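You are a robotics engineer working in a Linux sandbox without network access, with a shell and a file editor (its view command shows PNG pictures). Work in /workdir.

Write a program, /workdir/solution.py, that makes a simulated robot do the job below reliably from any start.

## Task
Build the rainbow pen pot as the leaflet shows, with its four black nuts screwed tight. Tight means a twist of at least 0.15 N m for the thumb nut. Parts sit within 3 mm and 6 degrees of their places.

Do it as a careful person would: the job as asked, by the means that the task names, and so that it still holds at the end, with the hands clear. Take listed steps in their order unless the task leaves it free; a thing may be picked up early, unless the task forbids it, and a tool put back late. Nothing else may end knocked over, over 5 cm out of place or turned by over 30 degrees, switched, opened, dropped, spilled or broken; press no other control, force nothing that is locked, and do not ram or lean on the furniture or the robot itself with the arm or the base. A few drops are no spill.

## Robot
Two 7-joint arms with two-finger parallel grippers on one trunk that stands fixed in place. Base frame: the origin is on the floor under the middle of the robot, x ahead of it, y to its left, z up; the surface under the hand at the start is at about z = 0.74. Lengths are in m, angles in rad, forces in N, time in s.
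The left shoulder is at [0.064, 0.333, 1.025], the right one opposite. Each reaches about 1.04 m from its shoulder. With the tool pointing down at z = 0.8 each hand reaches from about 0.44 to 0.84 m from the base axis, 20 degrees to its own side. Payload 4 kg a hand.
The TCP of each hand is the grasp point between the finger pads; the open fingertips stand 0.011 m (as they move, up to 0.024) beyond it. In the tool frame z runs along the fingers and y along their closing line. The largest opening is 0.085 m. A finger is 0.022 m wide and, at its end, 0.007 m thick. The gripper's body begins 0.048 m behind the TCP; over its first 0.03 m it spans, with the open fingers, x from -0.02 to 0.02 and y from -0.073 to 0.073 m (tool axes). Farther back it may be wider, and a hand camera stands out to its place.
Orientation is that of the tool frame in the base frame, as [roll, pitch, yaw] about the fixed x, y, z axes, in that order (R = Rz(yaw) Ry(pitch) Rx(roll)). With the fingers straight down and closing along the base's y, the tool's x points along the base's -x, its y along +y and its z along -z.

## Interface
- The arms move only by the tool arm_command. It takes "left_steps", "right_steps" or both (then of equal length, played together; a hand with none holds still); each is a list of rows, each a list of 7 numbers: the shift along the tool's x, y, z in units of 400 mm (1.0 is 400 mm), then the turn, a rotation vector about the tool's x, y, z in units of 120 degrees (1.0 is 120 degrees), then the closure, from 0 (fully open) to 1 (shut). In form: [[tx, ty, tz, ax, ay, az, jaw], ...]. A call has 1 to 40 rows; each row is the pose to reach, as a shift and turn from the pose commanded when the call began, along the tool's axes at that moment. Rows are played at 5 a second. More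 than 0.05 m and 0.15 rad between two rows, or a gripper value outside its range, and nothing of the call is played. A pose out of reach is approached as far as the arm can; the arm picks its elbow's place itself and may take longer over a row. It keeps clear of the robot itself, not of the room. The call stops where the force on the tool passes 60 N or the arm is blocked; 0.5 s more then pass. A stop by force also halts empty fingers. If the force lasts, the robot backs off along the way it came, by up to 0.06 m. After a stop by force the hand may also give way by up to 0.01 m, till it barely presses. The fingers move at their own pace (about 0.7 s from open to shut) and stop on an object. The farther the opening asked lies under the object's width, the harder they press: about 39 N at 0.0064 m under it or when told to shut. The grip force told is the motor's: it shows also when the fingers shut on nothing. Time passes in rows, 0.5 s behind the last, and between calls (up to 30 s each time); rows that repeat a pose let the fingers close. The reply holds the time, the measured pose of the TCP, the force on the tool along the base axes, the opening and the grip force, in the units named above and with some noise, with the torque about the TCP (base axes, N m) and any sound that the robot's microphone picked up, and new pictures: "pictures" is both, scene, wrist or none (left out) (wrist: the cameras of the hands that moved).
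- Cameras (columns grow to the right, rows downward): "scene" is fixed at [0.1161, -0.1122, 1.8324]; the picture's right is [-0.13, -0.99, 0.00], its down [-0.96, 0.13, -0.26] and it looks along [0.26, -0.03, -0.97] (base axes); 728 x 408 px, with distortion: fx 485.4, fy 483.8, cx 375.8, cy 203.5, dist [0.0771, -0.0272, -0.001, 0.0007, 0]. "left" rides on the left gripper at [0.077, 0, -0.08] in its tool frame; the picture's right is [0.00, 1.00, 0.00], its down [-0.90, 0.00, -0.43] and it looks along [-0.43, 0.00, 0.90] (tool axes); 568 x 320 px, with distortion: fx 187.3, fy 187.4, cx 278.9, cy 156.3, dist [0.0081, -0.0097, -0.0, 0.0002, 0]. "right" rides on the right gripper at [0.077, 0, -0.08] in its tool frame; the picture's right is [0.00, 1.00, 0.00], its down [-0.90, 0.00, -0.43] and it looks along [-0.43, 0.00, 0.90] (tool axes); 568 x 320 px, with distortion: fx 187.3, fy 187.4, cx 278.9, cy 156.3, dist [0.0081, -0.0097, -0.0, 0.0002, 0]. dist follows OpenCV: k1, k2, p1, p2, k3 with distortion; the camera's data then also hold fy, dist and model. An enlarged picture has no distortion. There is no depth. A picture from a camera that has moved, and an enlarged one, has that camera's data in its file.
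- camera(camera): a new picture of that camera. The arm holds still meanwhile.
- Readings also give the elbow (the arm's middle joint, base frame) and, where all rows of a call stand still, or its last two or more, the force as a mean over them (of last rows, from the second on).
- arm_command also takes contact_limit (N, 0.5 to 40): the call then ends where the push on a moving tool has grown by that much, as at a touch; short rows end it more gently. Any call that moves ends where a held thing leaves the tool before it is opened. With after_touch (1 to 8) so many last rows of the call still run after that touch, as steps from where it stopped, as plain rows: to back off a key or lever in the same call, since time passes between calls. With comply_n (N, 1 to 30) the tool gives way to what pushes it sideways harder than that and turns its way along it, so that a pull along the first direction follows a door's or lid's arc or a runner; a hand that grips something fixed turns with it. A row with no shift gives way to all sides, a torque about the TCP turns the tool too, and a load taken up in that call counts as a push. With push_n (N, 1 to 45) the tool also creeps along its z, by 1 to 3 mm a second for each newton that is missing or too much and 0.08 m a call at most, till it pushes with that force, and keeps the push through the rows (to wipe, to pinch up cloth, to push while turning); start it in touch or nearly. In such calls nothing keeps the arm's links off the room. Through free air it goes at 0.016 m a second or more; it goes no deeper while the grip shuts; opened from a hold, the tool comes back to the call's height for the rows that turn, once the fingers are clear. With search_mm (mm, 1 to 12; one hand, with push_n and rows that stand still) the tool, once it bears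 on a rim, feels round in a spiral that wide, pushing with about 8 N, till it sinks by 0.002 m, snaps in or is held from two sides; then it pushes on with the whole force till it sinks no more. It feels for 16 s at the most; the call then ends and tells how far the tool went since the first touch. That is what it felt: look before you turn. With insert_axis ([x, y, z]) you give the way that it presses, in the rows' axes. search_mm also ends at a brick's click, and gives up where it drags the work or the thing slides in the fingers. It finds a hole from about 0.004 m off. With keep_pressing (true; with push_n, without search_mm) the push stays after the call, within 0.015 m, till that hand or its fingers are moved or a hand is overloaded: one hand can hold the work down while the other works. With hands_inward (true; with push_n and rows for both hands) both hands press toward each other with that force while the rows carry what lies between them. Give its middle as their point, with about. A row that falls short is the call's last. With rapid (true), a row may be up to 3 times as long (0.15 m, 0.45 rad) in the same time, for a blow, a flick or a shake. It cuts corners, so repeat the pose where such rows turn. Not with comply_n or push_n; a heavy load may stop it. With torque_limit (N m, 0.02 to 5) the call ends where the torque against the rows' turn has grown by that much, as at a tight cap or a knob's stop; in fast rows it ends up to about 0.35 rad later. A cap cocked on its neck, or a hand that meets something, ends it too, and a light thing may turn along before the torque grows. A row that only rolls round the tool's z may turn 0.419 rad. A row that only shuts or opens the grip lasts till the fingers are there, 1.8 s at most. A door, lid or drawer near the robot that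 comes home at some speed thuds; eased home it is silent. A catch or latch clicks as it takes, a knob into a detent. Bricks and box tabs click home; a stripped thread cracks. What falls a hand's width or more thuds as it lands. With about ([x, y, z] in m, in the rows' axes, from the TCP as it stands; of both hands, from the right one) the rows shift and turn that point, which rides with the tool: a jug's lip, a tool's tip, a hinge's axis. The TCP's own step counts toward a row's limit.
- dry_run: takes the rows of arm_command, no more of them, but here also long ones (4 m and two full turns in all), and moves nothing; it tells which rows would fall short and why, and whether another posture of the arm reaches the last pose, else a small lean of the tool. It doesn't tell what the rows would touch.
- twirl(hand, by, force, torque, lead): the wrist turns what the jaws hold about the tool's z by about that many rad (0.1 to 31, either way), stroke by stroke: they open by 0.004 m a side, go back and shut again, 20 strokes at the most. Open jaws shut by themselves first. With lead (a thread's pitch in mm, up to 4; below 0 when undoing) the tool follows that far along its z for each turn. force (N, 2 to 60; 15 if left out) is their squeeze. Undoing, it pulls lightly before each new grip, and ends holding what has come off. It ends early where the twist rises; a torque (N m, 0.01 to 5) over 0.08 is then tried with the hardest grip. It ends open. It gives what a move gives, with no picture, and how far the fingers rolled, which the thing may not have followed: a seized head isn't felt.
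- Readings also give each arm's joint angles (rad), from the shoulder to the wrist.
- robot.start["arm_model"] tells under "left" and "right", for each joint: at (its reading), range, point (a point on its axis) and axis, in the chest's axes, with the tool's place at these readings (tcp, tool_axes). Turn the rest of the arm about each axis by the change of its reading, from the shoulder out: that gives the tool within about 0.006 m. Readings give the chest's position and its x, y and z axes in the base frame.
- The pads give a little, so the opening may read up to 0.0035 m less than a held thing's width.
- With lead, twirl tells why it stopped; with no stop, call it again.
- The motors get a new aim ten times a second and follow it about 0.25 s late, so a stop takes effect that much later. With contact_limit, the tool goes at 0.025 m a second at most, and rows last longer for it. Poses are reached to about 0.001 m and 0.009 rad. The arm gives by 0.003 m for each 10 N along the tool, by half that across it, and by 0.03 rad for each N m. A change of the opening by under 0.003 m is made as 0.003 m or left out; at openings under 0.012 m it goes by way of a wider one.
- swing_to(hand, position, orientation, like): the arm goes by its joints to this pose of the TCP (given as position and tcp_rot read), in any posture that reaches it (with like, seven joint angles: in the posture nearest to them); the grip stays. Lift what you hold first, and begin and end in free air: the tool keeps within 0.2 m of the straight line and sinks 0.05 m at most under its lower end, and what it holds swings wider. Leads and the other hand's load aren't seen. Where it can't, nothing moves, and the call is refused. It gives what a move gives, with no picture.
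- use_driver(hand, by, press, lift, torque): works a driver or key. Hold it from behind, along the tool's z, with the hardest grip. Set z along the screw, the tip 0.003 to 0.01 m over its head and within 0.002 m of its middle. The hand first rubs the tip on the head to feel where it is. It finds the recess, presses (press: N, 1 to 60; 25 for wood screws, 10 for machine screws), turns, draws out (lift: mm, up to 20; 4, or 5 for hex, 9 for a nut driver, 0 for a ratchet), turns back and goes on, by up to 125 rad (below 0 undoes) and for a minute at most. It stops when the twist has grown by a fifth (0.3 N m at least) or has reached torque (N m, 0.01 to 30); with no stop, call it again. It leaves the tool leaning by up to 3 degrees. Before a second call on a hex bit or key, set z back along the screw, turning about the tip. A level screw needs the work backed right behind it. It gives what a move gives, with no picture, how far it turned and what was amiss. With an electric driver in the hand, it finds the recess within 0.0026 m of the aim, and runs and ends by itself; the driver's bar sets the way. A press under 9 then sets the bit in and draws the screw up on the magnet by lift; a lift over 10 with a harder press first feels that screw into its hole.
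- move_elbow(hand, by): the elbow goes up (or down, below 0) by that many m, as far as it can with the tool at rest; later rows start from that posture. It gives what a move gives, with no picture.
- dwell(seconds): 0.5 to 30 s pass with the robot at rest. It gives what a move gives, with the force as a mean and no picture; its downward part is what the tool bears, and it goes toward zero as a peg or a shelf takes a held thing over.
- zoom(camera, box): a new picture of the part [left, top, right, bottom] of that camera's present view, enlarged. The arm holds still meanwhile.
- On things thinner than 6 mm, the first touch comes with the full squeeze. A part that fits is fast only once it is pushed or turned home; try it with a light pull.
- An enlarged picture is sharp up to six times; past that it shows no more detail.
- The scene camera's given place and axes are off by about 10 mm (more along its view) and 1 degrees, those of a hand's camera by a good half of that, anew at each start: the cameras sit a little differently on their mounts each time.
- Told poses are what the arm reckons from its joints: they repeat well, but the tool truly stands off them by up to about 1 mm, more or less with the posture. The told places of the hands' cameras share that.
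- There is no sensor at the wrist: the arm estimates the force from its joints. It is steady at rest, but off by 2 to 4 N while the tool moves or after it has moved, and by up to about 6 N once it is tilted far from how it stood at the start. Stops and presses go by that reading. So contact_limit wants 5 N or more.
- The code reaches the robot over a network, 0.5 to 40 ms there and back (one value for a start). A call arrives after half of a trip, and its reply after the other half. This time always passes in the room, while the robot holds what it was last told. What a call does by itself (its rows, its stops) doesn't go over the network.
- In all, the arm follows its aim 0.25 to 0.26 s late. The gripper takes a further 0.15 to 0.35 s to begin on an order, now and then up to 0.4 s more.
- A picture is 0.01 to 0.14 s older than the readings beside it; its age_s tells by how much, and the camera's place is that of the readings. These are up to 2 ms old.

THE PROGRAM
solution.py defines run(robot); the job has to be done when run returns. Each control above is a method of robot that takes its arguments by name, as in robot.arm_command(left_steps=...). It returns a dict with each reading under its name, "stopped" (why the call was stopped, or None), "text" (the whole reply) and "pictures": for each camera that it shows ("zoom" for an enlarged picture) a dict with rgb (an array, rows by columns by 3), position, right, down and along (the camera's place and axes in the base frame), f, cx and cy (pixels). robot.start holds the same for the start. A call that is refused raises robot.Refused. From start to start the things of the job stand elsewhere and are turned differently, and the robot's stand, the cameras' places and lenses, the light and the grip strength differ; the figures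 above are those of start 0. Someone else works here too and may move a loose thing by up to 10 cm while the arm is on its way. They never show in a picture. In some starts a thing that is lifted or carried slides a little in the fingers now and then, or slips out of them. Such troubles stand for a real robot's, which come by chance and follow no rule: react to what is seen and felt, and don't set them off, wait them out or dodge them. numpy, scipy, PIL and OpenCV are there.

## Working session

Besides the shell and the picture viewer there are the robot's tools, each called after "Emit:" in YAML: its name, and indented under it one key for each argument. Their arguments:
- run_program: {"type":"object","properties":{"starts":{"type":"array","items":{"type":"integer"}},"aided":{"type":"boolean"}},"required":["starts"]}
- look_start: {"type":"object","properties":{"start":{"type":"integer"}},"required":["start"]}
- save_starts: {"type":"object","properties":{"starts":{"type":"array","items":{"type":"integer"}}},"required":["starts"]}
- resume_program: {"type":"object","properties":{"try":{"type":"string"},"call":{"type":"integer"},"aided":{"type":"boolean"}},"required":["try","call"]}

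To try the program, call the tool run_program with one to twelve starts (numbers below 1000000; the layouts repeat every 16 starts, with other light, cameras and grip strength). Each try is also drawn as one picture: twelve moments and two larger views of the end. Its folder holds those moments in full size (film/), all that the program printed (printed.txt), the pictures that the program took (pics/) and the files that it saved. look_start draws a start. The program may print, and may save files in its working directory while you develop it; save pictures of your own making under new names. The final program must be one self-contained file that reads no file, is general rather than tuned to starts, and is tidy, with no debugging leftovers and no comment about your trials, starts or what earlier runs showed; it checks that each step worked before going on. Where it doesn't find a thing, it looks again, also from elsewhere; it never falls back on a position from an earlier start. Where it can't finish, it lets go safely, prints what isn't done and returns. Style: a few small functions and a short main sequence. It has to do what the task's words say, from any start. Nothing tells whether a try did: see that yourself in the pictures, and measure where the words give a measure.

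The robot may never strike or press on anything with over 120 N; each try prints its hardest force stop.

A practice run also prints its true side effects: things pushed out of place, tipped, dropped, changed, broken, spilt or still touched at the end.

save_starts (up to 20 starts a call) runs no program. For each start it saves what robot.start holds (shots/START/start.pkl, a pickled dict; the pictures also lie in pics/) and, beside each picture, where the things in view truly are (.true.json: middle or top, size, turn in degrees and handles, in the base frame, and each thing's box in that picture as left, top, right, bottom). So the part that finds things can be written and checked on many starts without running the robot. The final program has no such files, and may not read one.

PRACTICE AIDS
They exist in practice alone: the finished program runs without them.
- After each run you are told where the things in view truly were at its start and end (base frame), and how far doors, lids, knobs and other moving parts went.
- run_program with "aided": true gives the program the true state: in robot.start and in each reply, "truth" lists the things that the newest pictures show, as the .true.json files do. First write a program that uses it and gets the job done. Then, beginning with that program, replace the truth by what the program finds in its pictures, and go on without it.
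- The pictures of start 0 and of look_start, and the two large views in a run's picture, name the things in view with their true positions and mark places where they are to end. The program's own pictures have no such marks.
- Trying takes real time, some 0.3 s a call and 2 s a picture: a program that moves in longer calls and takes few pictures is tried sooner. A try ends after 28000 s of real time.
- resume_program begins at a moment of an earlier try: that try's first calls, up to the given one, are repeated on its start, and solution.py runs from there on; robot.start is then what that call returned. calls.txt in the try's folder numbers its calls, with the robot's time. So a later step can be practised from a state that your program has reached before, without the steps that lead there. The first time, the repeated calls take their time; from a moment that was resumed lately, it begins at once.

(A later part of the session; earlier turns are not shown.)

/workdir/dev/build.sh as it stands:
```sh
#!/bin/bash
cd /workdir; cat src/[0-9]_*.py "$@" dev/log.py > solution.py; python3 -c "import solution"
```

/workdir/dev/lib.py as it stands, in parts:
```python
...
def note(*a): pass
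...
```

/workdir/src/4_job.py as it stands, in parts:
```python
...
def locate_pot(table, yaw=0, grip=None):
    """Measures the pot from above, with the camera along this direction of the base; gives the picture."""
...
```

View /workdir/runs/020_start4/film.png

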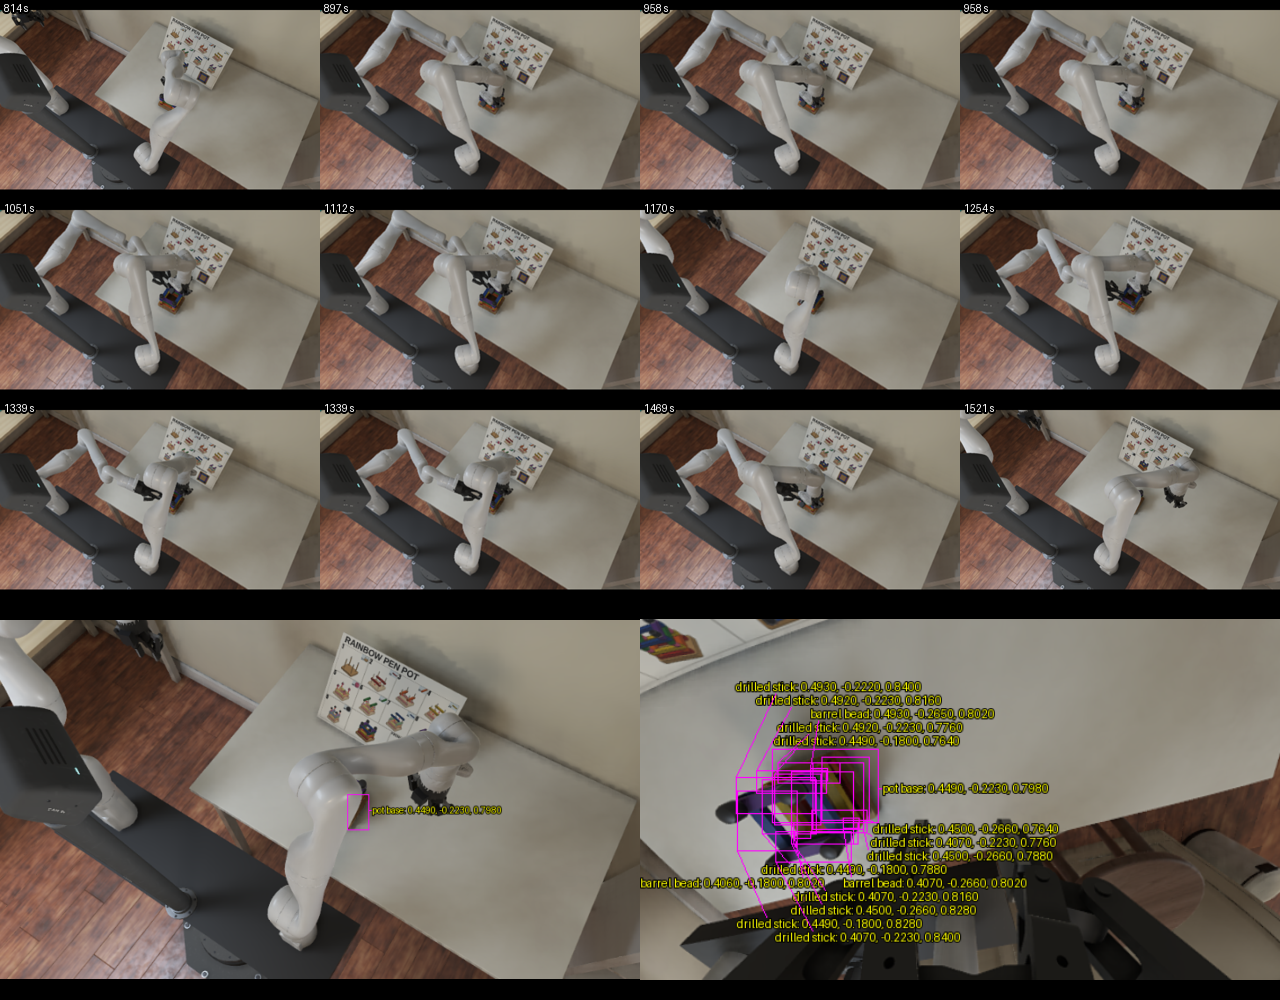

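```bash
cd /workdir
cat > dev/q3.py <<'E'
def tighten_nuts(table):
    locate_pot(table); note("DONE")
E
dev/build.sh dev/q3.py; python3 - <<'E'
import cv2,numpy as np,glob
ims=[]
for n in range(16):
    im=cv2.imread(glob.glob(f'shots/{n}/pics/*scene.png')[0]);ims.append(cv2.resize(im[0:170,220:620],None,fx=1,fy=1))
cv2.imwrite('v/z.png',np.vstack([np.hstack(ims[i:i+4]) for i in range(0,16,4)]))
E
```

```text
(no output)
```

View /workdir/v/z.png

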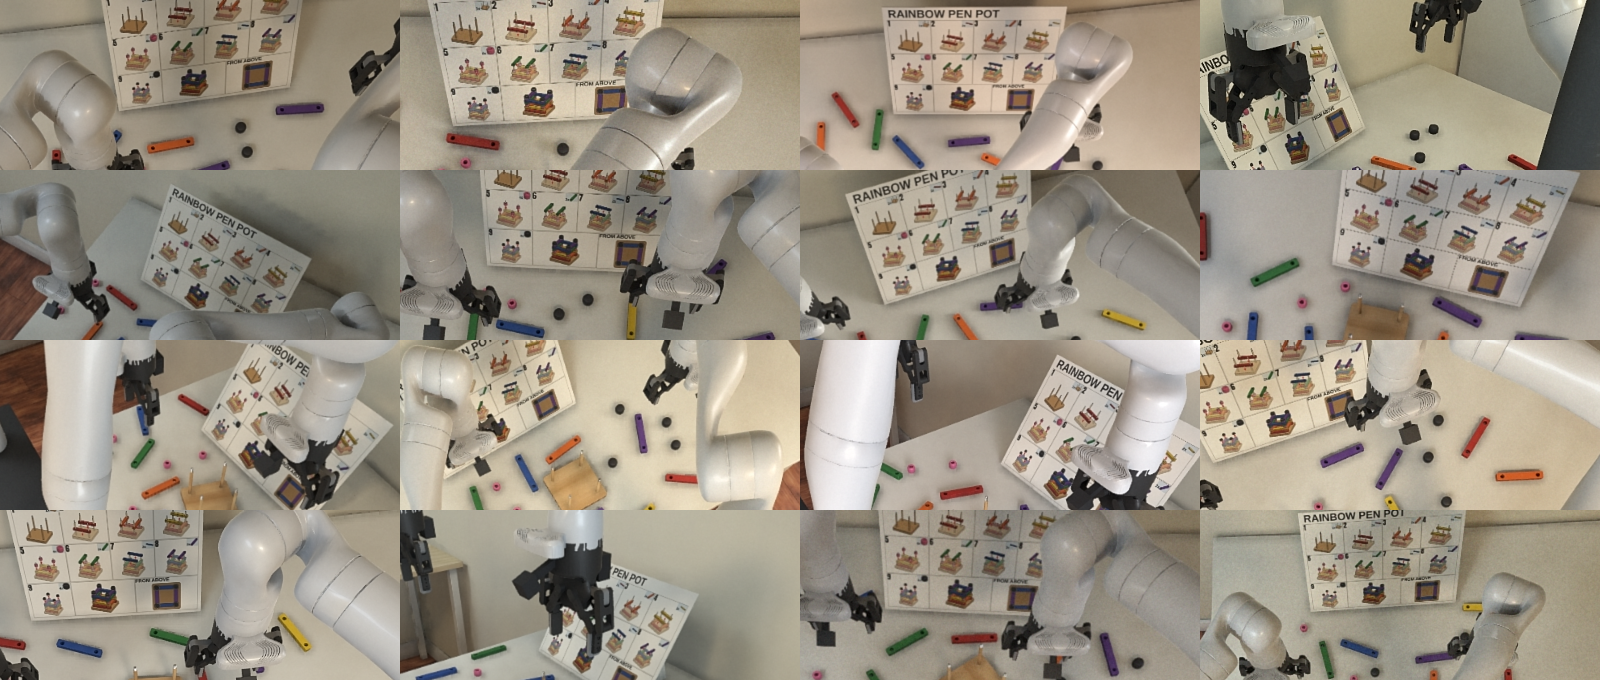

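Emit:
run_program:
  starts: [32,33,34,35,36,37,38,39,40,41,42,43]
  aided: true

```text
start 32: the program ran to its end; ended at 905 s after 442 calls; force stops 0; side effects: none; picture: runs/021_start32/film.png
truly, at the start (base frame, m): pot base middle [0.315, -0.173, 0.798], turned -155.0 degrees; drilled stick middle [0.395, -0.476, 0.746], turned -123.0 degrees; drilled stick middle [0.499, 0.085, 0.746], turned 175.0 degrees; drilled stick middle [0.532, -0.19, 0.746], turned -86.0 degrees; drilled stick middle [0.339, -0.032, 0.746], turned -5.0 degrees; drilled stick middle [0.279, -0.554, 0.746], turned -25.0 degrees; drilled stick middle [0.308, -0.306, 0.746], turned -16.0 degrees; barrel bead middle [0.467, 0.147, 0.748], turned -4.0 degrees; barrel bead middle [0.479, -0.113, 0.748], turned 99.0 degrees; barrel bead middle [0.415, 0.219, 0.748], turned -101.0 degrees; barrel bead middle [0.266, 0.05, 0.748], turned -165.0 degrees; drilled stick middle [0.328, 0.212, 0.746], turned 62.0 degrees; drilled stick middle [0.344, 0.085, 0.746], turned 124.0 degrees; drilled stick middle [0.541, -0.034, 0.746], turned -43.0 degrees; drilled stick middle [0.223, 0.032, 0.746], turned -94.0 degrees; drilled stick middle [0.456, -0.263, 0.746], turned -79.0 degrees
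truly, at the end (base frame, m): pot base middle [0.314, -0.167, 0.798], turned -154.0 degrees; drilled stick middle [0.352, -0.148, 0.764], turned -64.0 degrees; drilled stick middle [0.275, -0.185, 0.764], turned -64.0 degrees; drilled stick middle [0.296, -0.128, 0.776], turned -154.0 degrees; drilled stick middle [0.332, -0.205, 0.776], turned 26.0 degrees; drilled stick middle [0.275, -0.185, 0.788], turned 116.0 degrees; drilled stick middle [0.352, -0.148, 0.788], turned 116.0 degrees; barrel bead middle [0.371, -0.187, 0.802], turned -33.0 degrees; barrel bead middle [0.293, -0.224, 0.802], turned -47.0 degrees; drilled stick middle [0.295, -0.128, 0.815], turned 26.0 degrees; drilled stick middle [0.333, -0.205, 0.815], turned 26.0 degrees; drilled stick middle [0.275, -0.185, 0.827], turned 116.0 degrees; drilled stick middle [0.352, -0.148, 0.827], turned -64.0 degrees; drilled stick middle [0.332, -0.206, 0.839], turned 26.0 degrees; drilled stick middle [0.295, -0.128, 0.839], turned 26.0 degrees; thumb nut middle [0.206, -0.314, 0.751], turned -97.0 degrees
Not done: a nut part could not be fitted
wall 1104 cpu 36

start 33: the program ran to its end; ended at 967 s after 469 calls; force stops 0; side effects: none; picture: runs/021_start33/film.png
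truly, at the start (base frame, m): pot base middle [0.54, -0.242, 0.798], turned -7.0 degrees; drilled stick middle [0.319, -0.285, 0.746], turned -110.0 degrees; drilled stick middle [0.689, -0.122, 0.746], turned -99.0 degrees; drilled stick middle [0.521, -0.542, 0.746], turned 96.0 degrees; drilled stick middle [0.727, 0.062, 0.746], turned -13.0 degrees; drilled stick middle [0.408, -0.332, 0.746], turned -84.0 degrees; drilled stick middle [0.38, -0.52, 0.746], turned -179.0 degrees; barrel bead middle [0.398, -0.066, 0.748], turned 66.0 degrees; barrel bead middle [0.641, -0.109, 0.748], turned -41.0 degrees; barrel bead middle [0.616, -0.061, 0.748], turned -17.0 degrees; barrel bead middle [0.362, 0.024, 0.748], turned 105.0 degrees; drilled stick middle [0.394, -0.173, 0.746], turned -74.0 degrees; drilled stick middle [0.526, 0.146, 0.746], turned 165.0 degrees; drilled stick middle [0.507, -0.112, 0.746], turned -34.0 degrees; drilled stick middle [0.522, 0.013, 0.746], turned 12.0 degrees; drilled stick middle [0.566, -0.38, 0.746], turned 0.0 degrees
truly, at the end (base frame, m): pot base middle [0.543, -0.242, 0.798], turned -10.0 degrees; drilled stick middle [0.551, -0.2, 0.764], turned 171.0 degrees; drilled stick middle [0.536, -0.284, 0.764], turned 170.0 degrees; drilled stick middle [0.501, -0.235, 0.776], turned -100.0 degrees; drilled stick middle [0.585, -0.25, 0.776], turned -100.0 degrees; drilled stick middle [0.551, -0.2, 0.788], turned -10.0 degrees; drilled stick middle [0.536, -0.284, 0.788], turned 170.0 degrees; barrel bead middle [0.508, -0.193, 0.802], turned 11.0 degrees; barrel bead middle [0.593, -0.208, 0.802], turned -27.0 degrees; barrel bead middle [0.578, -0.292, 0.802], turned -56.0 degrees; barrel bead middle [0.494, -0.277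, 0.802], turned 49.0 degrees; drilled stick middle [0.585, -0.25, 0.815], turned -100.0 degrees; drilled stick middle [0.501, -0.235, 0.815], turned -100.0 degrees; drilled stick middle [0.551, -0.2, 0.827], turned -10.0 degrees; drilled stick middle [0.536, -0.284, 0.827], turned -10.0 degrees; drilled stick middle [0.5, -0.235, 0.839], turned 80.0 degrees
The pot is built and its four nuts are tight.
wall 1351 cpu 46

start 34: the program ran to its end; ended at 1234 s after 578 calls; force stops 0; side effects: none; picture: runs/021_start34/film.png
truly, at the start (base frame, m): pot base middle [0.359, -0.22, 0.798], turned -118.0 degrees; drilled stick middle [0.29, -0.526, 0.746], turned 85.0 degrees; drilled stick middle [0.717, 0.067, 0.746], turned -151.0 degrees; drilled stick middle [0.522, -0.332, 0.746], turned -120.0 degrees; drilled stick middle [0.631, 0.137, 0.746], turned 175.0 degrees; drilled stick middle [0.629, -0.571, 0.746], turned 169.0 degrees; drilled stick middle [0.361, -0.404, 0.746], turned 4.0 degrees; barrel bead middle [0.349, -0.057, 0.748], turned 125.0 degrees; barrel bead middle [0.304, 0.128, 0.748], turned -117.0 degrees; barrel bead middle [0.291, -0.044, 0.748], turned 68.0 degrees; barrel bead middle [0.489, -0.132, 0.748], turned 157.0 degrees; drilled stick middle [0.652, -0.015, 0.746], turned -11.0 degrees; drilled stick middle [0.443, 0.063, 0.746], turned -53.0 degrees; drilled stick middle [0.581, -0.091, 0.746], turned -143.0 degrees; drilled stick middle [0.461, -0.044, 0.746], turned 26.0 degrees; drilled stick middle [0.488, -0.465, 0.746], turned 150.0 degrees
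truly, at the end (base frame, m): pot base middle [0.353, -0.221, 0.798], turned -128.0 degrees; drilled stick middle [0.327, -0.255, 0.764], turned 143.0 degrees; drilled stick middle [0.379, -0.187, 0.764], turned 143.0 degrees; drilled stick middle [0.319, -0.196, 0.776], turned -127.0 degrees; drilled stick middle [0.387, -0.247, 0.776], turned -127.0 degrees; drilled stick middle [0.328, -0.256, 0.788], turned 143.0 degrees; drilled stick middle [0.38, -0.188, 0.788], turned -37.0 degrees; barrel bead middle [0.362, -0.282, 0.802], turned 44.0 degrees; barrel bead middle [0.346, -0.162, 0.802], turned 128.0 degrees; barrel bead middle [0.414, -0.214, 0.802], turned -37.0 degrees; barrel bead middle [0.294, -0.23, 0.802], turned 98.0 degrees; drilled stick middle [0.388, -0.248, 0.815], turned 52.0 degrees; drilled stick middle [0.32, -0.195, 0.815], turned -127.0 degrees; drilled stick middle [0.38, -0.187, 0.827], turned 143.0 degrees; drilled stick middle [0.328, -0.255, 0.827], turned -37.0 degrees; drilled stick middle [0.32, -0.195, 0.839], turned -127.0 degrees
The pot is built and its four nuts are tight.
wall 1649 cpu 51

start 35: the program ran to its end; ended at 421 s after 222 calls; force stops 0; side effects: none; picture: runs/021_start35/film.png
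truly, at the start (base frame, m): pot base middle [0.388, -0.176, 0.798], turned 89.0 degrees; drilled stick middle [0.293, -0.643, 0.746], turned -3.0 degrees; drilled stick middle [0.423, 0.076, 0.746], turned -110.0 degrees; drilled stick middle [0.505, -0.402, 0.746], turned 21.0 degrees; drilled stick middle [0.293, -0.054, 0.746], turned -1.0 degrees; drilled stick middle [0.354, -0.351, 0.746], turned 43.0 degrees; drilled stick middle [0.36, -0.439, 0.746], turned -174.0 degrees; barrel bead middle [0.338, 0.141, 0.748], turned 174.0 degrees; barrel bead middle [0.285, 0.141, 0.748], turned 17.0 degrees; barrel bead middle [0.243, 0.039, 0.748], turned 160.0 degrees; barrel bead middle [0.356, 0.199, 0.748], turned 7.0 degrees; drilled stick middle [0.544, -0.145, 0.746], turned -86.0 degrees; drilled stick middle [0.618, 0.079, 0.746], turned 19.0 degrees; drilled stick middle [0.333, 0.034, 0.746], turned 63.0 degrees; drilled stick middle [0.255, -0.132, 0.746], turned 51.0 degrees; drilled stick middle [0.344, -0.512, 0.746], turned 168.0 degrees
truly, at the end (base frame, m): pot base middle [0.388, -0.176, 0.798], turned 89.0 degrees; drilled stick middle [0.388, -0.134, 0.764], turned -1.0 degrees; drilled stick middle [0.387, -0.219, 0.764], turned 179.0 degrees; drilled stick middle [0.49, -0.04, 0.746], turned 32.0 degrees; drilled stick middle [0.293, -0.054, 0.746], turned -1.0 degrees; drilled stick middle [0.354, -0.351, 0.746], turned 43.0 degrees; drilled stick middle [0.36, -0.439, 0.746], turned -174.0 degrees; barrel bead middle [0.338, 0.141, 0.748], turned 174.0 degrees; barrel bead middle [0.285, 0.141, 0.748], turned 17.0 degrees; barrel bead middle [0.243, 0.039, 0.748], turned 160.0 degrees; barrel bead middle [0.356, 0.199, 0.748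], turned 7.0 degrees; drilled stick middle [0.544, -0.145, 0.746], turned -86.0 degrees; drilled stick middle [0.618, 0.079, 0.746], turned 19.0 degrees; drilled stick middle [0.333, 0.034, 0.746], turned 63.0 degrees; drilled stick middle [0.255, -0.132, 0.746], turned 51.0 degrees; drilled stick middle [0.344, -0.512, 0.746], turned 168.0 degrees
Not done: a orange part could not be fitted
wall 444 cpu 23

start 36: the program ran to its end; ended at 525 s after 311 calls; force stops 0; side effects: pp bead3 on the floor; picture: runs/021_start36/film.png
truly, at the start (base frame, m): pot base middle [0.455, -0.23, 0.798], turned -90.0 degrees; drilled stick middle [0.447, -0.583, 0.746], turned -4.0 degrees; drilled stick middle [0.6, 0.032, 0.746], turned 81.0 degrees; drilled stick middle [0.579, -0.357, 0.746], turned 54.0 degrees; drilled stick middle [0.443, 0.039, 0.746], turned -2.0 degrees; drilled stick middle [0.313, -0.382, 0.746], turned -48.0 degrees; drilled stick middle [0.455, -0.399, 0.746], turned 164.0 degrees; barrel bead middle [0.469, 0.157, 0.748], turned 25.0 degrees; barrel bead middle [0.35, -0.149, 0.748], turned 49.0 degrees; barrel bead middle [0.599, 0.125, 0.748], turned 141.0 degrees; barrel bead middle [0.321, 0.097, 0.748], turned 176.0 degrees; drilled stick middle [0.454, -0.114, 0.746], turned -8.0 degrees; drilled stick middle [0.264, -0.024, 0.746], turned -83.0 degrees; drilled stick middle [0.579, -0.101, 0.746], turned -64.0 degrees; drilled stick middle [0.433, -0.036, 0.746], turned -16.0 degrees; drilled stick middle [0.593, -0.54, 0.746], turned 0.0 degrees
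truly, at the end (base frame, m): pot base middle [0.457, -0.225, 0.798], turned -90.0 degrees; drilled stick middle [0.457, -0.268, 0.764], turned 0.0 degrees; drilled stick middle [0.457, -0.182, 0.764], turned 0.0 degrees; drilled stick middle [0.5, -0.225, 0.776], turned 90.0 degrees; drilled stick middle [0.414, -0.225, 0.776], turned 90.0 degrees; drilled stick middle [0.457, -0.268, 0.788], turned 0.0 degrees; drilled stick middle [0.457, -0.182, 0.788], turned -180.0 degrees; barrel bead middle [0.414, -0.268, 0.802], turned -19.0 degrees; barrel bead middle [0.415, -0.182, 0.802], turned 47.0 degrees; barrel bead middle [0.5, -0.182, 0.802], turned 74.0 degrees; drilled stick middle [0.454, -0.114, 0.746], turned -8.0 degrees; drilled stick middle [0.264, -0.024, 0.746], turned -83.0 degrees; drilled stick middle [0.579, -0.101, 0.746], turned -64.0 degrees; drilled stick middle [0.433, -0.036, 0.746], turned -16.0 degrees; drilled stick middle [0.593, -0.54, 0.746], turned 0.0 degrees; drilled stick middle [0.455, -0.457, 0.746], turned -178.0 degrees
Not done: no bead part could be found
wall 542 cpu 31

start 37: the program ran to its end; ended at 1009 s after 564 calls; force stops 0; side effects: none; picture: runs/021_start37/film.png
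truly, at the start (base frame, m): pot base middle [0.351, -0.155, 0.798], turned -177.0 degrees; drilled stick middle [0.445, -0.382, 0.746], turned 17.0 degrees; drilled stick middle [0.547, 0.239, 0.746], turned -112.0 degrees; drilled stick middle [0.456, -0.229, 0.746], turned -93.0 degrees; drilled stick middle [0.285, -0.012, 0.746], turned 82.0 degrees; drilled stick middle [0.419, -0.318, 0.746], turned 7.0 degrees; drilled stick middle [0.565, -0.311, 0.746], turned -177.0 degrees; barrel bead middle [0.289, 0.238, 0.748], turned 135.0 degrees; barrel bead middle [0.557, -0.032, 0.748], turned -169.0 degrees; barrel bead middle [0.466, 0.133, 0.748], turned 103.0 degrees; barrel bead middle [0.577, 0.033, 0.748], turned -17.0 degrees; drilled stick middle [0.488, 0.047, 0.746], turned 4.0 degrees; drilled stick middle [0.358, 0.132, 0.746], turned -60.0 degrees; drilled stick middle [0.499, -0.061, 0.746], turned -95.0 degrees; drilled stick middle [0.429, 0.275, 0.746], turned 162.0 degrees; drilled stick middle [0.695, -0.478, 0.746], turned -36.0 degrees
truly, at the end (base frame, m): pot base middle [0.356, -0.154, 0.798], turned -177.0 degrees; drilled stick middle [0.354, -0.112, 0.764], turned 3.0 degrees; drilled stick middle [0.358, -0.197, 0.764], turned -178.0 degrees; drilled stick middle [0.314, -0.157, 0.776], turned -87.0 degrees; drilled stick middle [0.399, -0.152, 0.776], turned 93.0 degrees; drilled stick middle [0.355, -0.112, 0.788], turned 3.0 degrees; drilled stick middle [0.359, -0.197, 0.788], turned -177.0 degrees; barrel bead middle [0.397, -0.109, 0.802], turned 72.0 degrees; barrel bead middle [0.316, -0.199, 0.802], turned 168.0 degrees; barrel bead middle [0.401, -0.195, 0.802], turned 53.0 degrees; barrel bead middle [0.311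, -0.114, 0.802], turned -15.0 degrees; drilled stick middle [0.399, -0.152, 0.815], turned 93.0 degrees; drilled stick middle [0.314, -0.156, 0.815], turned -87.0 degrees; drilled stick middle [0.355, -0.112, 0.827], turned -177.0 degrees; drilled stick middle [0.359, -0.197, 0.827], turned 3.0 degrees; drilled stick middle [0.399, -0.152, 0.839], turned 93.0 degrees
Not done: a nut part could not be fitted
wall 1021 cpu 49

start 38: the program ran to its end; ended at 1074 s after 480 calls; force stops 0; side effects: none; picture: runs/021_start38/film.png
truly, at the start (base frame, m): pot base middle [0.365, -0.12, 0.798], turned 140.0 degrees; drilled stick middle [0.335, -0.443, 0.746], turned -92.0 degrees; drilled stick middle [0.553, 0.071, 0.746], turned 6.0 degrees; drilled stick middle [0.544, -0.195, 0.746], turned 21.0 degrees; drilled stick middle [0.352, -0.002, 0.746], turned 2.0 degrees; drilled stick middle [0.478, -0.597, 0.746], turned 54.0 degrees; drilled stick middle [0.343, -0.317, 0.746], turned 1.0 degrees; barrel bead middle [0.499, 0.139, 0.748], turned 80.0 degrees; barrel bead middle [0.433, 0.139, 0.748], turned 138.0 degrees; barrel bead middle [0.495, 0.006, 0.748], turned 47.0 degrees; barrel bead middle [0.541, -0.011, 0.748], turned -152.0 degrees; drilled stick middle [0.564, -0.074, 0.746], turned 153.0 degrees; drilled stick middle [0.389, 0.2, 0.746], turned 173.0 degrees; drilled stick middle [0.61, 0.199, 0.746], turned -121.0 degrees; drilled stick middle [0.34, 0.076, 0.746], turned 176.0 degrees; drilled stick middle [0.388, -0.494, 0.746], turned -93.0 degrees
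truly, at the end (base frame, m): pot base middle [0.366, -0.123, 0.798], turned 138.0 degrees; drilled stick middle [0.394, -0.092, 0.764], turned -42.0 degrees; drilled stick middle [0.337, -0.155, 0.764], turned -42.0 degrees; drilled stick middle [0.335, -0.094, 0.776], turned 48.0 degrees; drilled stick middle [0.397, -0.152, 0.776], turned 48.0 degrees; drilled stick middle [0.394, -0.092, 0.788], turned -42.0 degrees; drilled stick middle [0.337, -0.155, 0.788], turned -43.0 degrees; barrel bead middle [0.305, -0.126, 0.802], turned -7.0 degrees; barrel bead middle [0.363, -0.063, 0.802], turned 30.0 degrees; barrel bead middle [0.426, -0.121, 0.802], turned 3.0 degrees; barrel bead middle [0.369, -0.184, 0.802], turned 92.0 degrees; drilled stick middle [0.334, -0.095, 0.815], turned -132.0 degrees; drilled stick middle [0.397, -0.153, 0.815], turned -132.0 degrees; drilled stick middle [0.394, -0.092, 0.827], turned 138.0 degrees; drilled stick middle [0.337, -0.155, 0.827], turned 138.0 degrees; drilled stick middle [0.334, -0.095, 0.839], turned 48.0 degrees
The pot is built and its four nuts are tight.
wall 1589 cpu 45

start 39: the program ran to its end; ended at 936 s after 422 calls; force stops 0; side effects: none; picture: runs/021_start39/film.png
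truly, at the start (base frame, m): pot base middle [0.619, -0.26, 0.798], turned -90.0 degrees; drilled stick middle [0.468, -0.49, 0.746], turned 111.0 degrees; drilled stick middle [0.761, 0.166, 0.746], turned -162.0 degrees; drilled stick middle [0.607, -0.392, 0.746], turned 166.0 degrees; drilled stick middle [0.442, -0.218, 0.746], turned -93.0 degrees; drilled stick middle [0.592, -0.6, 0.746], turned -15.0 degrees; drilled stick middle [0.454, -0.371, 0.746], turned -3.0 degrees; barrel bead middle [0.477, 0.07, 0.748], turned -23.0 degrees; barrel bead middle [0.716, -0.173, 0.748], turned -35.0 degrees; barrel bead middle [0.658, -0.09, 0.748], turned -75.0 degrees; barrel bead middle [0.568, 0.052, 0.748], turned 138.0 degrees; drilled stick middle [0.715, -0.014, 0.746], turned -49.0 degrees; drilled stick middle [0.401, 0.061, 0.746], turned 112.0 degrees; drilled stick middle [0.555, -0.133, 0.746], turned 16.0 degrees; drilled stick middle [0.557, -0.006, 0.746], turned 11.0 degrees; drilled stick middle [0.715, -0.421, 0.746], turned 74.0 degrees
truly, at the end (base frame, m): pot base middle [0.618, -0.262, 0.798], turned -93.0 degrees; drilled stick middle [0.619, -0.219, 0.764], turned 178.0 degrees; drilled stick middle [0.616, -0.304, 0.764], turned 177.0 degrees; drilled stick middle [0.66, -0.263, 0.776], turned -92.0 degrees; drilled stick middle [0.575, -0.26, 0.776], turned -92.0 degrees; drilled stick middle [0.619, -0.219, 0.788], turned -2.0 degrees; drilled stick middle [0.616, -0.304, 0.788], turned -3.0 degrees; barrel bead middle [0.658, -0.306, 0.802], turned -73.0 degrees; barrel bead middle [0.576, -0.217, 0.802], turned -81.0 degrees; barrel bead middle [0.663, -0.221, 0.802], turned -102.0 degrees; barrel bead middle [0.573, -0.302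, 0.802], turned 54.0 degrees; drilled stick middle [0.575, -0.259, 0.815], turned -93.0 degrees; drilled stick middle [0.661, -0.264, 0.815], turned 87.0 degrees; drilled stick middle [0.616, -0.305, 0.827], turned -3.0 degrees; drilled stick middle [0.62, -0.219, 0.827], turned -3.0 degrees; drilled stick middle [0.575, -0.26, 0.839], turned 88.0 degrees
The pot is built and its four nuts are tight.
wall 1299 cpu 40

start 40: the program ran to its end; ended at 1238 s after 604 calls; force stops 0; side effects: none; picture: runs/021_start40/film.png
truly, at the start (base frame, m): pot base middle [0.487, -0.163, 0.798], turned -16.0 degrees; drilled stick middle [0.355, -0.601, 0.746], turned 170.0 degrees; drilled stick middle [0.648, 0.179, 0.746], turned -71.0 degrees; drilled stick middle [0.308, -0.209, 0.746], turned 23.0 degrees; drilled stick middle [0.405, -0.05, 0.746], turned 1.0 degrees; drilled stick middle [0.321, -0.4, 0.746], turned -100.0 degrees; drilled stick middle [0.438, -0.324, 0.746], turned -98.0 degrees; barrel bead middle [0.563, -0.008, 0.748], turned -10.0 degrees; barrel bead middle [0.459, 0.011, 0.748], turned 131.0 degrees; barrel bead middle [0.373, 0.172, 0.748], turned 130.0 degrees; barrel bead middle [0.304, -0.08, 0.748], turned -64.0 degrees; drilled stick middle [0.422, 0.083, 0.746], turned 32.0 degrees; drilled stick middle [0.299, 0.105, 0.746], turned -148.0 degrees; drilled stick middle [0.481, 0.197, 0.746], turned -108.0 degrees; drilled stick middle [0.321, -0.126, 0.746], turned -4.0 degrees; drilled stick middle [0.466, -0.553, 0.746], turned 120.0 degrees
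truly, at the end (base frame, m): pot base middle [0.486, -0.158, 0.798], turned -17.0 degrees; drilled stick middle [0.445, -0.146, 0.764], turned -108.0 degrees; drilled stick middle [0.527, -0.171, 0.764], turned -107.0 degrees; drilled stick middle [0.499, -0.117, 0.776], turned -17.0 degrees; drilled stick middle [0.473, -0.199, 0.776], turned -18.0 degrees; drilled stick middle [0.445, -0.145, 0.788], turned 73.0 degrees; drilled stick middle [0.527, -0.171, 0.788], turned -107.0 degrees; barrel bead middle [0.514, -0.212, 0.802], turned 18.0 degrees; barrel bead middle [0.54, -0.131, 0.802], turned 155.0 degrees; barrel bead middle [0.458, -0.105, 0.802], turned 145.0 degrees; barrel bead middle [0.432, -0.186, 0.802], turned -68.0 degrees; drilled stick middle [0.499, -0.118, 0.815], turned -18.0 degrees; drilled stick middle [0.473, -0.199, 0.815], turned 162.0 degrees; drilled stick middle [0.445, -0.145, 0.827], turned -107.0 degrees; drilled stick middle [0.527, -0.172, 0.827], turned 72.0 degrees; drilled stick middle [0.473, -0.199, 0.839], turned 162.0 degrees
The pot is built and its four nuts are tight.
wall 1647 cpu 56

start 41: the program ran to its end; ended at 798 s after 454 calls; force stops 0; side effects: none; picture: runs/021_start41/film.png
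truly, at the start (base frame, m): pot base middle [0.466, -0.193, 0.798], turned -89.0 degrees; drilled stick middle [0.34, -0.465, 0.746], turned 56.0 degrees; drilled stick middle [0.533, 0.153, 0.746], turned 29.0 degrees; drilled stick middle [0.575, -0.219, 0.746], turned -81.0 degrees; drilled stick middle [0.372, -0.076, 0.746], turned -3.0 degrees; drilled stick middle [0.391, -0.603, 0.746], turned 63.0 degrees; drilled stick middle [0.305, -0.295, 0.746], turned -73.0 degrees; barrel bead middle [0.482, -0.026, 0.748], turned 62.0 degrees; barrel bead middle [0.351, -0.016, 0.748], turned -78.0 degrees; barrel bead middle [0.569, -0.01, 0.748], turned -51.0 degrees; barrel bead middle [0.282, 0.07, 0.748], turned -44.0 degrees; drilled stick middle [0.545, 0.056, 0.746], turned 170.0 degrees; drilled stick middle [0.31, 0.168, 0.746], turned 106.0 degrees; drilled stick middle [0.565, -0.099, 0.746], turned 178.0 degrees; drilled stick middle [0.414, 0.036, 0.746], turned -11.0 degrees; drilled stick middle [0.513, -0.427, 0.746], turned -22.0 degrees
truly, at the end (base frame, m): pot base middle [0.467, -0.193, 0.798], turned -89.0 degrees; drilled stick middle [0.465, -0.151, 0.764], turned 2.0 degrees; drilled stick middle [0.468, -0.236, 0.764], turned 1.0 degrees; drilled stick middle [0.424, -0.195, 0.776], turned -89.0 degrees; drilled stick middle [0.509, -0.192, 0.776], turned 92.0 degrees; drilled stick middle [0.466, -0.151, 0.788], turned -179.0 degrees; drilled stick middle [0.468, -0.236, 0.788], turned -179.0 degrees; barrel bead middle [0.425, -0.237, 0.802], turned -5.0 degrees; barrel bead middle [0.509, -0.15, 0.802], turned -122.0 degrees; barrel bead middle [0.511, -0.235, 0.802], turned -92.0 degrees; barrel bead middle [0.478, -0.063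, 0.75], turned 107.0 degrees; drilled stick middle [0.545, 0.056, 0.746], turned 170.0 degrees; drilled stick middle [0.31, 0.168, 0.746], turned 106.0 degrees; drilled stick middle [0.565, -0.099, 0.746], turned 178.0 degrees; drilled stick middle [0.414, 0.036, 0.746], turned -11.0 degrees; drilled stick middle [0.513, -0.427, 0.746], turned -22.0 degrees
Not done: a bead part could not be fitted
wall 731 cpu 41

start 42: the program ran to its end; ended at 939 s after 439 calls; force stops 0; side effects: none; picture: runs/021_start42/film.png
truly, at the start (base frame, m): pot base middle [0.432, -0.236, 0.798], turned -92.0 degrees; drilled stick middle [0.638, -0.528, 0.746], turned -84.0 degrees; drilled stick middle [0.51, -0.054, 0.746], turned -18.0 degrees; drilled stick middle [0.315, -0.227, 0.746], turned 92.0 degrees; drilled stick middle [0.369, -0.068, 0.746], turned 21.0 degrees; drilled stick middle [0.474, -0.384, 0.746], turned -64.0 degrees; drilled stick middle [0.448, -0.495, 0.746], turned 31.0 degrees; barrel bead middle [0.32, 0.156, 0.748], turned -116.0 degrees; barrel bead middle [0.449, 0.094, 0.748], turned 80.0 degrees; barrel bead middle [0.552, 0.05, 0.748], turned -72.0 degrees; barrel bead middle [0.269, -0.131, 0.748], turned -152.0 degrees; drilled stick middle [0.393, 0.136, 0.746], turned -72.0 degrees; drilled stick middle [0.303, 0.046, 0.746], turned -133.0 degrees; drilled stick middle [0.355, -0.364, 0.746], turned -178.0 degrees; drilled stick middle [0.368, -0.138, 0.746], turned -5.0 degrees; drilled stick middle [0.59, -0.232, 0.746], turned -110.0 degrees
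truly, at the end (base frame, m): pot base middle [0.435, -0.239, 0.798], turned -95.0 degrees; drilled stick middle [0.439, -0.197, 0.764], turned -5.0 degrees; drilled stick middle [0.431, -0.282, 0.764], turned -5.0 degrees; drilled stick middle [0.478, -0.243, 0.776], turned 85.0 degrees; drilled stick middle [0.392, -0.235, 0.776], turned 85.0 degrees; drilled stick middle [0.439, -0.197, 0.788], turned -5.0 degrees; drilled stick middle [0.431, -0.281, 0.788], turned -5.0 degrees; barrel bead middle [0.389, -0.278, 0.802], turned 174.0 degrees; barrel bead middle [0.482, -0.2, 0.802], turned 70.0 degrees; barrel bead middle [0.396, -0.193, 0.802], turned -121.0 degrees; barrel bead middle [0.474, -0.285, 0.802], turned -158.0 degrees; drilled stick middle [0.478, -0.243, 0.815], turned -95.0 degrees; drilled stick middle [0.392, -0.235, 0.815], turned -95.0 degrees; drilled stick middle [0.431, -0.281, 0.827], turned 175.0 degrees; drilled stick middle [0.439, -0.196, 0.827], turned -5.0 degrees; drilled stick middle [0.477, -0.243, 0.839], turned -95.0 degrees
The pot is built and its four nuts are tight.
wall 1323 cpu 43

start 43: the program ran to its end; ended at 996 s after 449 calls; force stops 0; side effects: none; picture: runs/021_start43/film.png
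truly, at the start (base frame, m): pot base middle [0.335, -0.087, 0.798], turned 1.0 degrees; drilled stick middle [0.462, -0.522, 0.746], turned 127.0 degrees; drilled stick middle [0.337, 0.11, 0.746], turned 27.0 degrees; drilled stick middle [0.333, -0.58, 0.746], turned 71.0 degrees; drilled stick middle [0.614, 0.187, 0.746], turned 25.0 degrees; drilled stick middle [0.347, -0.267, 0.746], turned 7.0 degrees; drilled stick middle [0.331, 0.045, 0.746], turned 8.0 degrees; barrel bead middle [0.496, 0.161, 0.748], turned -121.0 degrees; barrel bead middle [0.424, 0.039, 0.748], turned -157.0 degrees; barrel bead middle [0.44, 0.158, 0.748], turned 11.0 degrees; barrel bead middle [0.442, -0.096, 0.748], turned 110.0 degrees; drilled stick middle [0.23, 0.051, 0.746], turned -75.0 degrees; drilled stick middle [0.43, 0.225, 0.746], turned -16.0 degrees; drilled stick middle [0.244, -0.234, 0.746], turned 113.0 degrees; drilled stick middle [0.25, 0.238, 0.746], turned 99.0 degrees; drilled stick middle [0.542, -0.197, 0.746], turned -88.0 degrees
truly, at the end (base frame, m): pot base middle [0.324, -0.089, 0.798], turned -5.0 degrees; drilled stick middle [0.328, -0.046, 0.764], turned 175.0 degrees; drilled stick middle [0.32, -0.132, 0.764], turned -5.0 degrees; drilled stick middle [0.366, -0.093, 0.776], turned -95.0 degrees; drilled stick middle [0.281, -0.086, 0.776], turned 85.0 degrees; drilled stick middle [0.327, -0.047, 0.788], turned -5.0 degrees; drilled stick middle [0.32, -0.132, 0.788], turned -5.0 degrees; barrel bead middle [0.277, -0.128, 0.802], turned 150.0 degrees; barrel bead middle [0.37, -0.051, 0.802], turned 153.0 degrees; barrel bead middle [0.362, -0.136, 0.802], turned -45.0 degrees; barrel bead middle [0.285, -0.043, 0.802], turned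 100.0 degrees; drilled stick middle [0.366, -0.093, 0.815], turned -95.0 degrees; drilled stick middle [0.281, -0.086, 0.815], turned 85.0 degrees; drilled stick middle [0.32, -0.132, 0.827], turned -5.0 degrees; drilled stick middle [0.327, -0.047, 0.827], turned -5.0 degrees; drilled stick middle [0.281, -0.085, 0.839], turned -95.0 degrees
The pot is built and its four nuts are tight.
wall 1408 cpu 43
```

```bash
cd /workdir; cat > dev/tags.sh <<'E'
#!/bin/bash
for d in runs/$1_start*; do echo "$(basename $d): $(grep -oE '\] (SURVEY|STRAY|LOST|MISSED|SLID|BLOCKED|EMPTY|SEARCH|UNWIND|TIGHT|DONE|STOP|[A-Z]{4,})' $d/notes.txt | cut -c3- | sort | uniq -c | awk '{printf "%s:%s ",$2,$1}')"; done
E
chmod +x dev/tags.sh; dev/tags.sh 021; for n in 35; do grep -E 'held|SLID|MISSED|BLOCKED|EMPTY|LOST|STRAY|SURVEY' runs/021_start$n/notes.txt | cut -c1-170; done
```

```text
021_start32: LOST:1 MISSED:11 STOP:2 STRAY:1 SURVEY:2 UNWIND:10 
021_start33: BLOCKED:3 DONE:1 EMPTY:1 LOST:1 STOP:5 STRAY:2 SURVEY:4 
021_start34: DONE:1 EMPTY:1 SEARCH:1 SLID:12 STOP:7 SURVEY:2 
021_start35: EMPTY:1 MISSED:1 SLID:9 STOP:1 SURVEY:2 
021_start36: BLOCKED:1 EMPTY:1 SLID:1 STOP:2 SURVEY:5 UNWIND:1 
021_start37: EMPTY:3 MISSED:1 SLID:11 STOP:3 SURVEY:4 UNWIND:2 
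021_start38: BLOCKED:5 DONE:1 SLID:6 STOP:5 SURVEY:1 
021_start39: DONE:1 EMPTY:1 MISSED:1 SLID:1 STOP:1 STRAY:2 SURVEY:2 
021_start40: BLOCKED:12 DONE:1 LOST:1 SLID:10 STOP:12 STRAY:1 SURVEY:1 
021_start41: EMPTY:4 MISSED:11 SLID:3 STOP:3 STRAY:2 SURVEY:5 UNWIND:2 
021_start42: BLOCKED:2 DONE:1 EMPTY:1 MISSED:1 SLID:2 STOP:2 STRAY:1 SURVEY:2 
021_start43: DONE:1 LOST:3 MISSED:2 SLID:2 STOP:4 STRAY:3 SURVEY:2 
[29 44s] SURVEY bebebebeblblgrgrnunununuororpupurereyeye 20 [0.3878, -0.1757, 0.749, 0.0, 0.0, 3.1287] 33
[36 68s] held red [0.4224, 0.7575, -0.0034] 0.9907 0.018 [([1.4, 0.3, 20.0], 0)]
[39 72s] held red [0.138, 0.133, -0.0008] 0.967 0.018 [([1.8, -0.3, 20.3], 0)]
[51 94s] held red [-0.3576, 0.8078, -0.4025] 0.9259 0.018 [([1.0, -0.3, 19.6], 0)]
[54 98s] held red [0.0753, 0.0157, -0.0001] 0.9438 0.018 [([1.0, 0.5, 19.2], 0)]
[66 120s] held orange [0.16, 0.9478, -0.0006] 0.9259 0.018 [([0.9, 0.4, 20.0], 0)]
[69 125s] held orange [1.6961, -0.2363, -0.0072] 0.9 0.018 [([1.2, 0.2, 19.9], 0)]
[69 125s] SLID
[79 150s] MISSED orange 0.0 [0.0084, -0.2395, 0.7]
[81 154s] EMPTY orange
[109 196s] SURVEY bebebebeblblgrgrnunununuororpupuyeye 18 [0.3884, -0.1773, 0.749, 0.0, 0.0, 3.1315] 33
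[116 213s] held orange [0.7058, 0.9048, 0.3986] 0.9266 0.018 [([1.9, -0.1, 20.4], 0)]
[119 217s] held orange [1.3493, -0.211, -0.0069] 0.9121 0.018 [([1.3, 0.3, 20.3], 0)]
[119 217s] SLID
[130 239s] held orange [0.0166, 0.8248, 0.4972] 0.9159 0.018 [([0.5, 0.4, 20.5], 0)]
[133 243s] held orange [1.4244, -0.1255, -0.0002] 0.9121 0.018 [([1.0, -0.3, 19.8], 0)]
[133 243s] SLID
[144 267s] held orange [0.9352, 0.8339, 0.296] 0.9167 0.018 [([2.0, 0.4, 20.3], 0)]
[147 271s] held orange [1.3183, -0.108, -0.0004] 0.9121 0.018 [([2.0, 0.1, 21.6], 0)]
[147 271s] SLID
[158 293s] held orange [-0.2066, 0.8638, -0.5001] 0.9346 0.018 [([1.4, 0.4, 19.5], 0)]
[161 298s] held orange [1.467, -0.1968, 0.0026] 0.8989 0.018 [([0.6, -0.0, 19.5], 0)]
[161 298s] SLID
[172 322s] held orange [0.0529, 1.015, 0.5976] 0.9182 0.018 [([0.9, -0.2, 20.6], 0)]
[175 328s] held orange [1.8209, -0.2881, -0.0041] 0.9022 0.018 [([1.3, 0.1, 20.2], 0)]
[175 328s] SLID
[186 350s] held orange [0.0356, 0.7946, 0.0988] 0.9252 0.018 [([0.8, 0.5, 20.1], 0)]
[189 354s] held orange [1.7841, 0.0084, -0.0036] 0.9011 0.018 [([1.3, 0.1, 19.7], 0)]
[189 354s] SLID
[200 376s] held orange [0.0428, 0.8086, -0.1013] 0.9065 0.018 [([1.1, 0.7, 19.9], 0)]
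[203 380s] held orange [1.8467, -0.0943, -0.0003] 0.9111 0.018 [([0.6, 0.2, 19.4], 0)]
[203 380s] SLID
[214 403s] held orange [-0.1718, 0.8746, 0.4011] 0.9352 0.018 [([0.6, -0.0, 20.4], 0)]
[217 406s] held orange [1.7205, -0.238, -0.0038] 0.9222 0.018 [([0.7, -0.1, 20.5], 0)]
[217 406s] SLID
```

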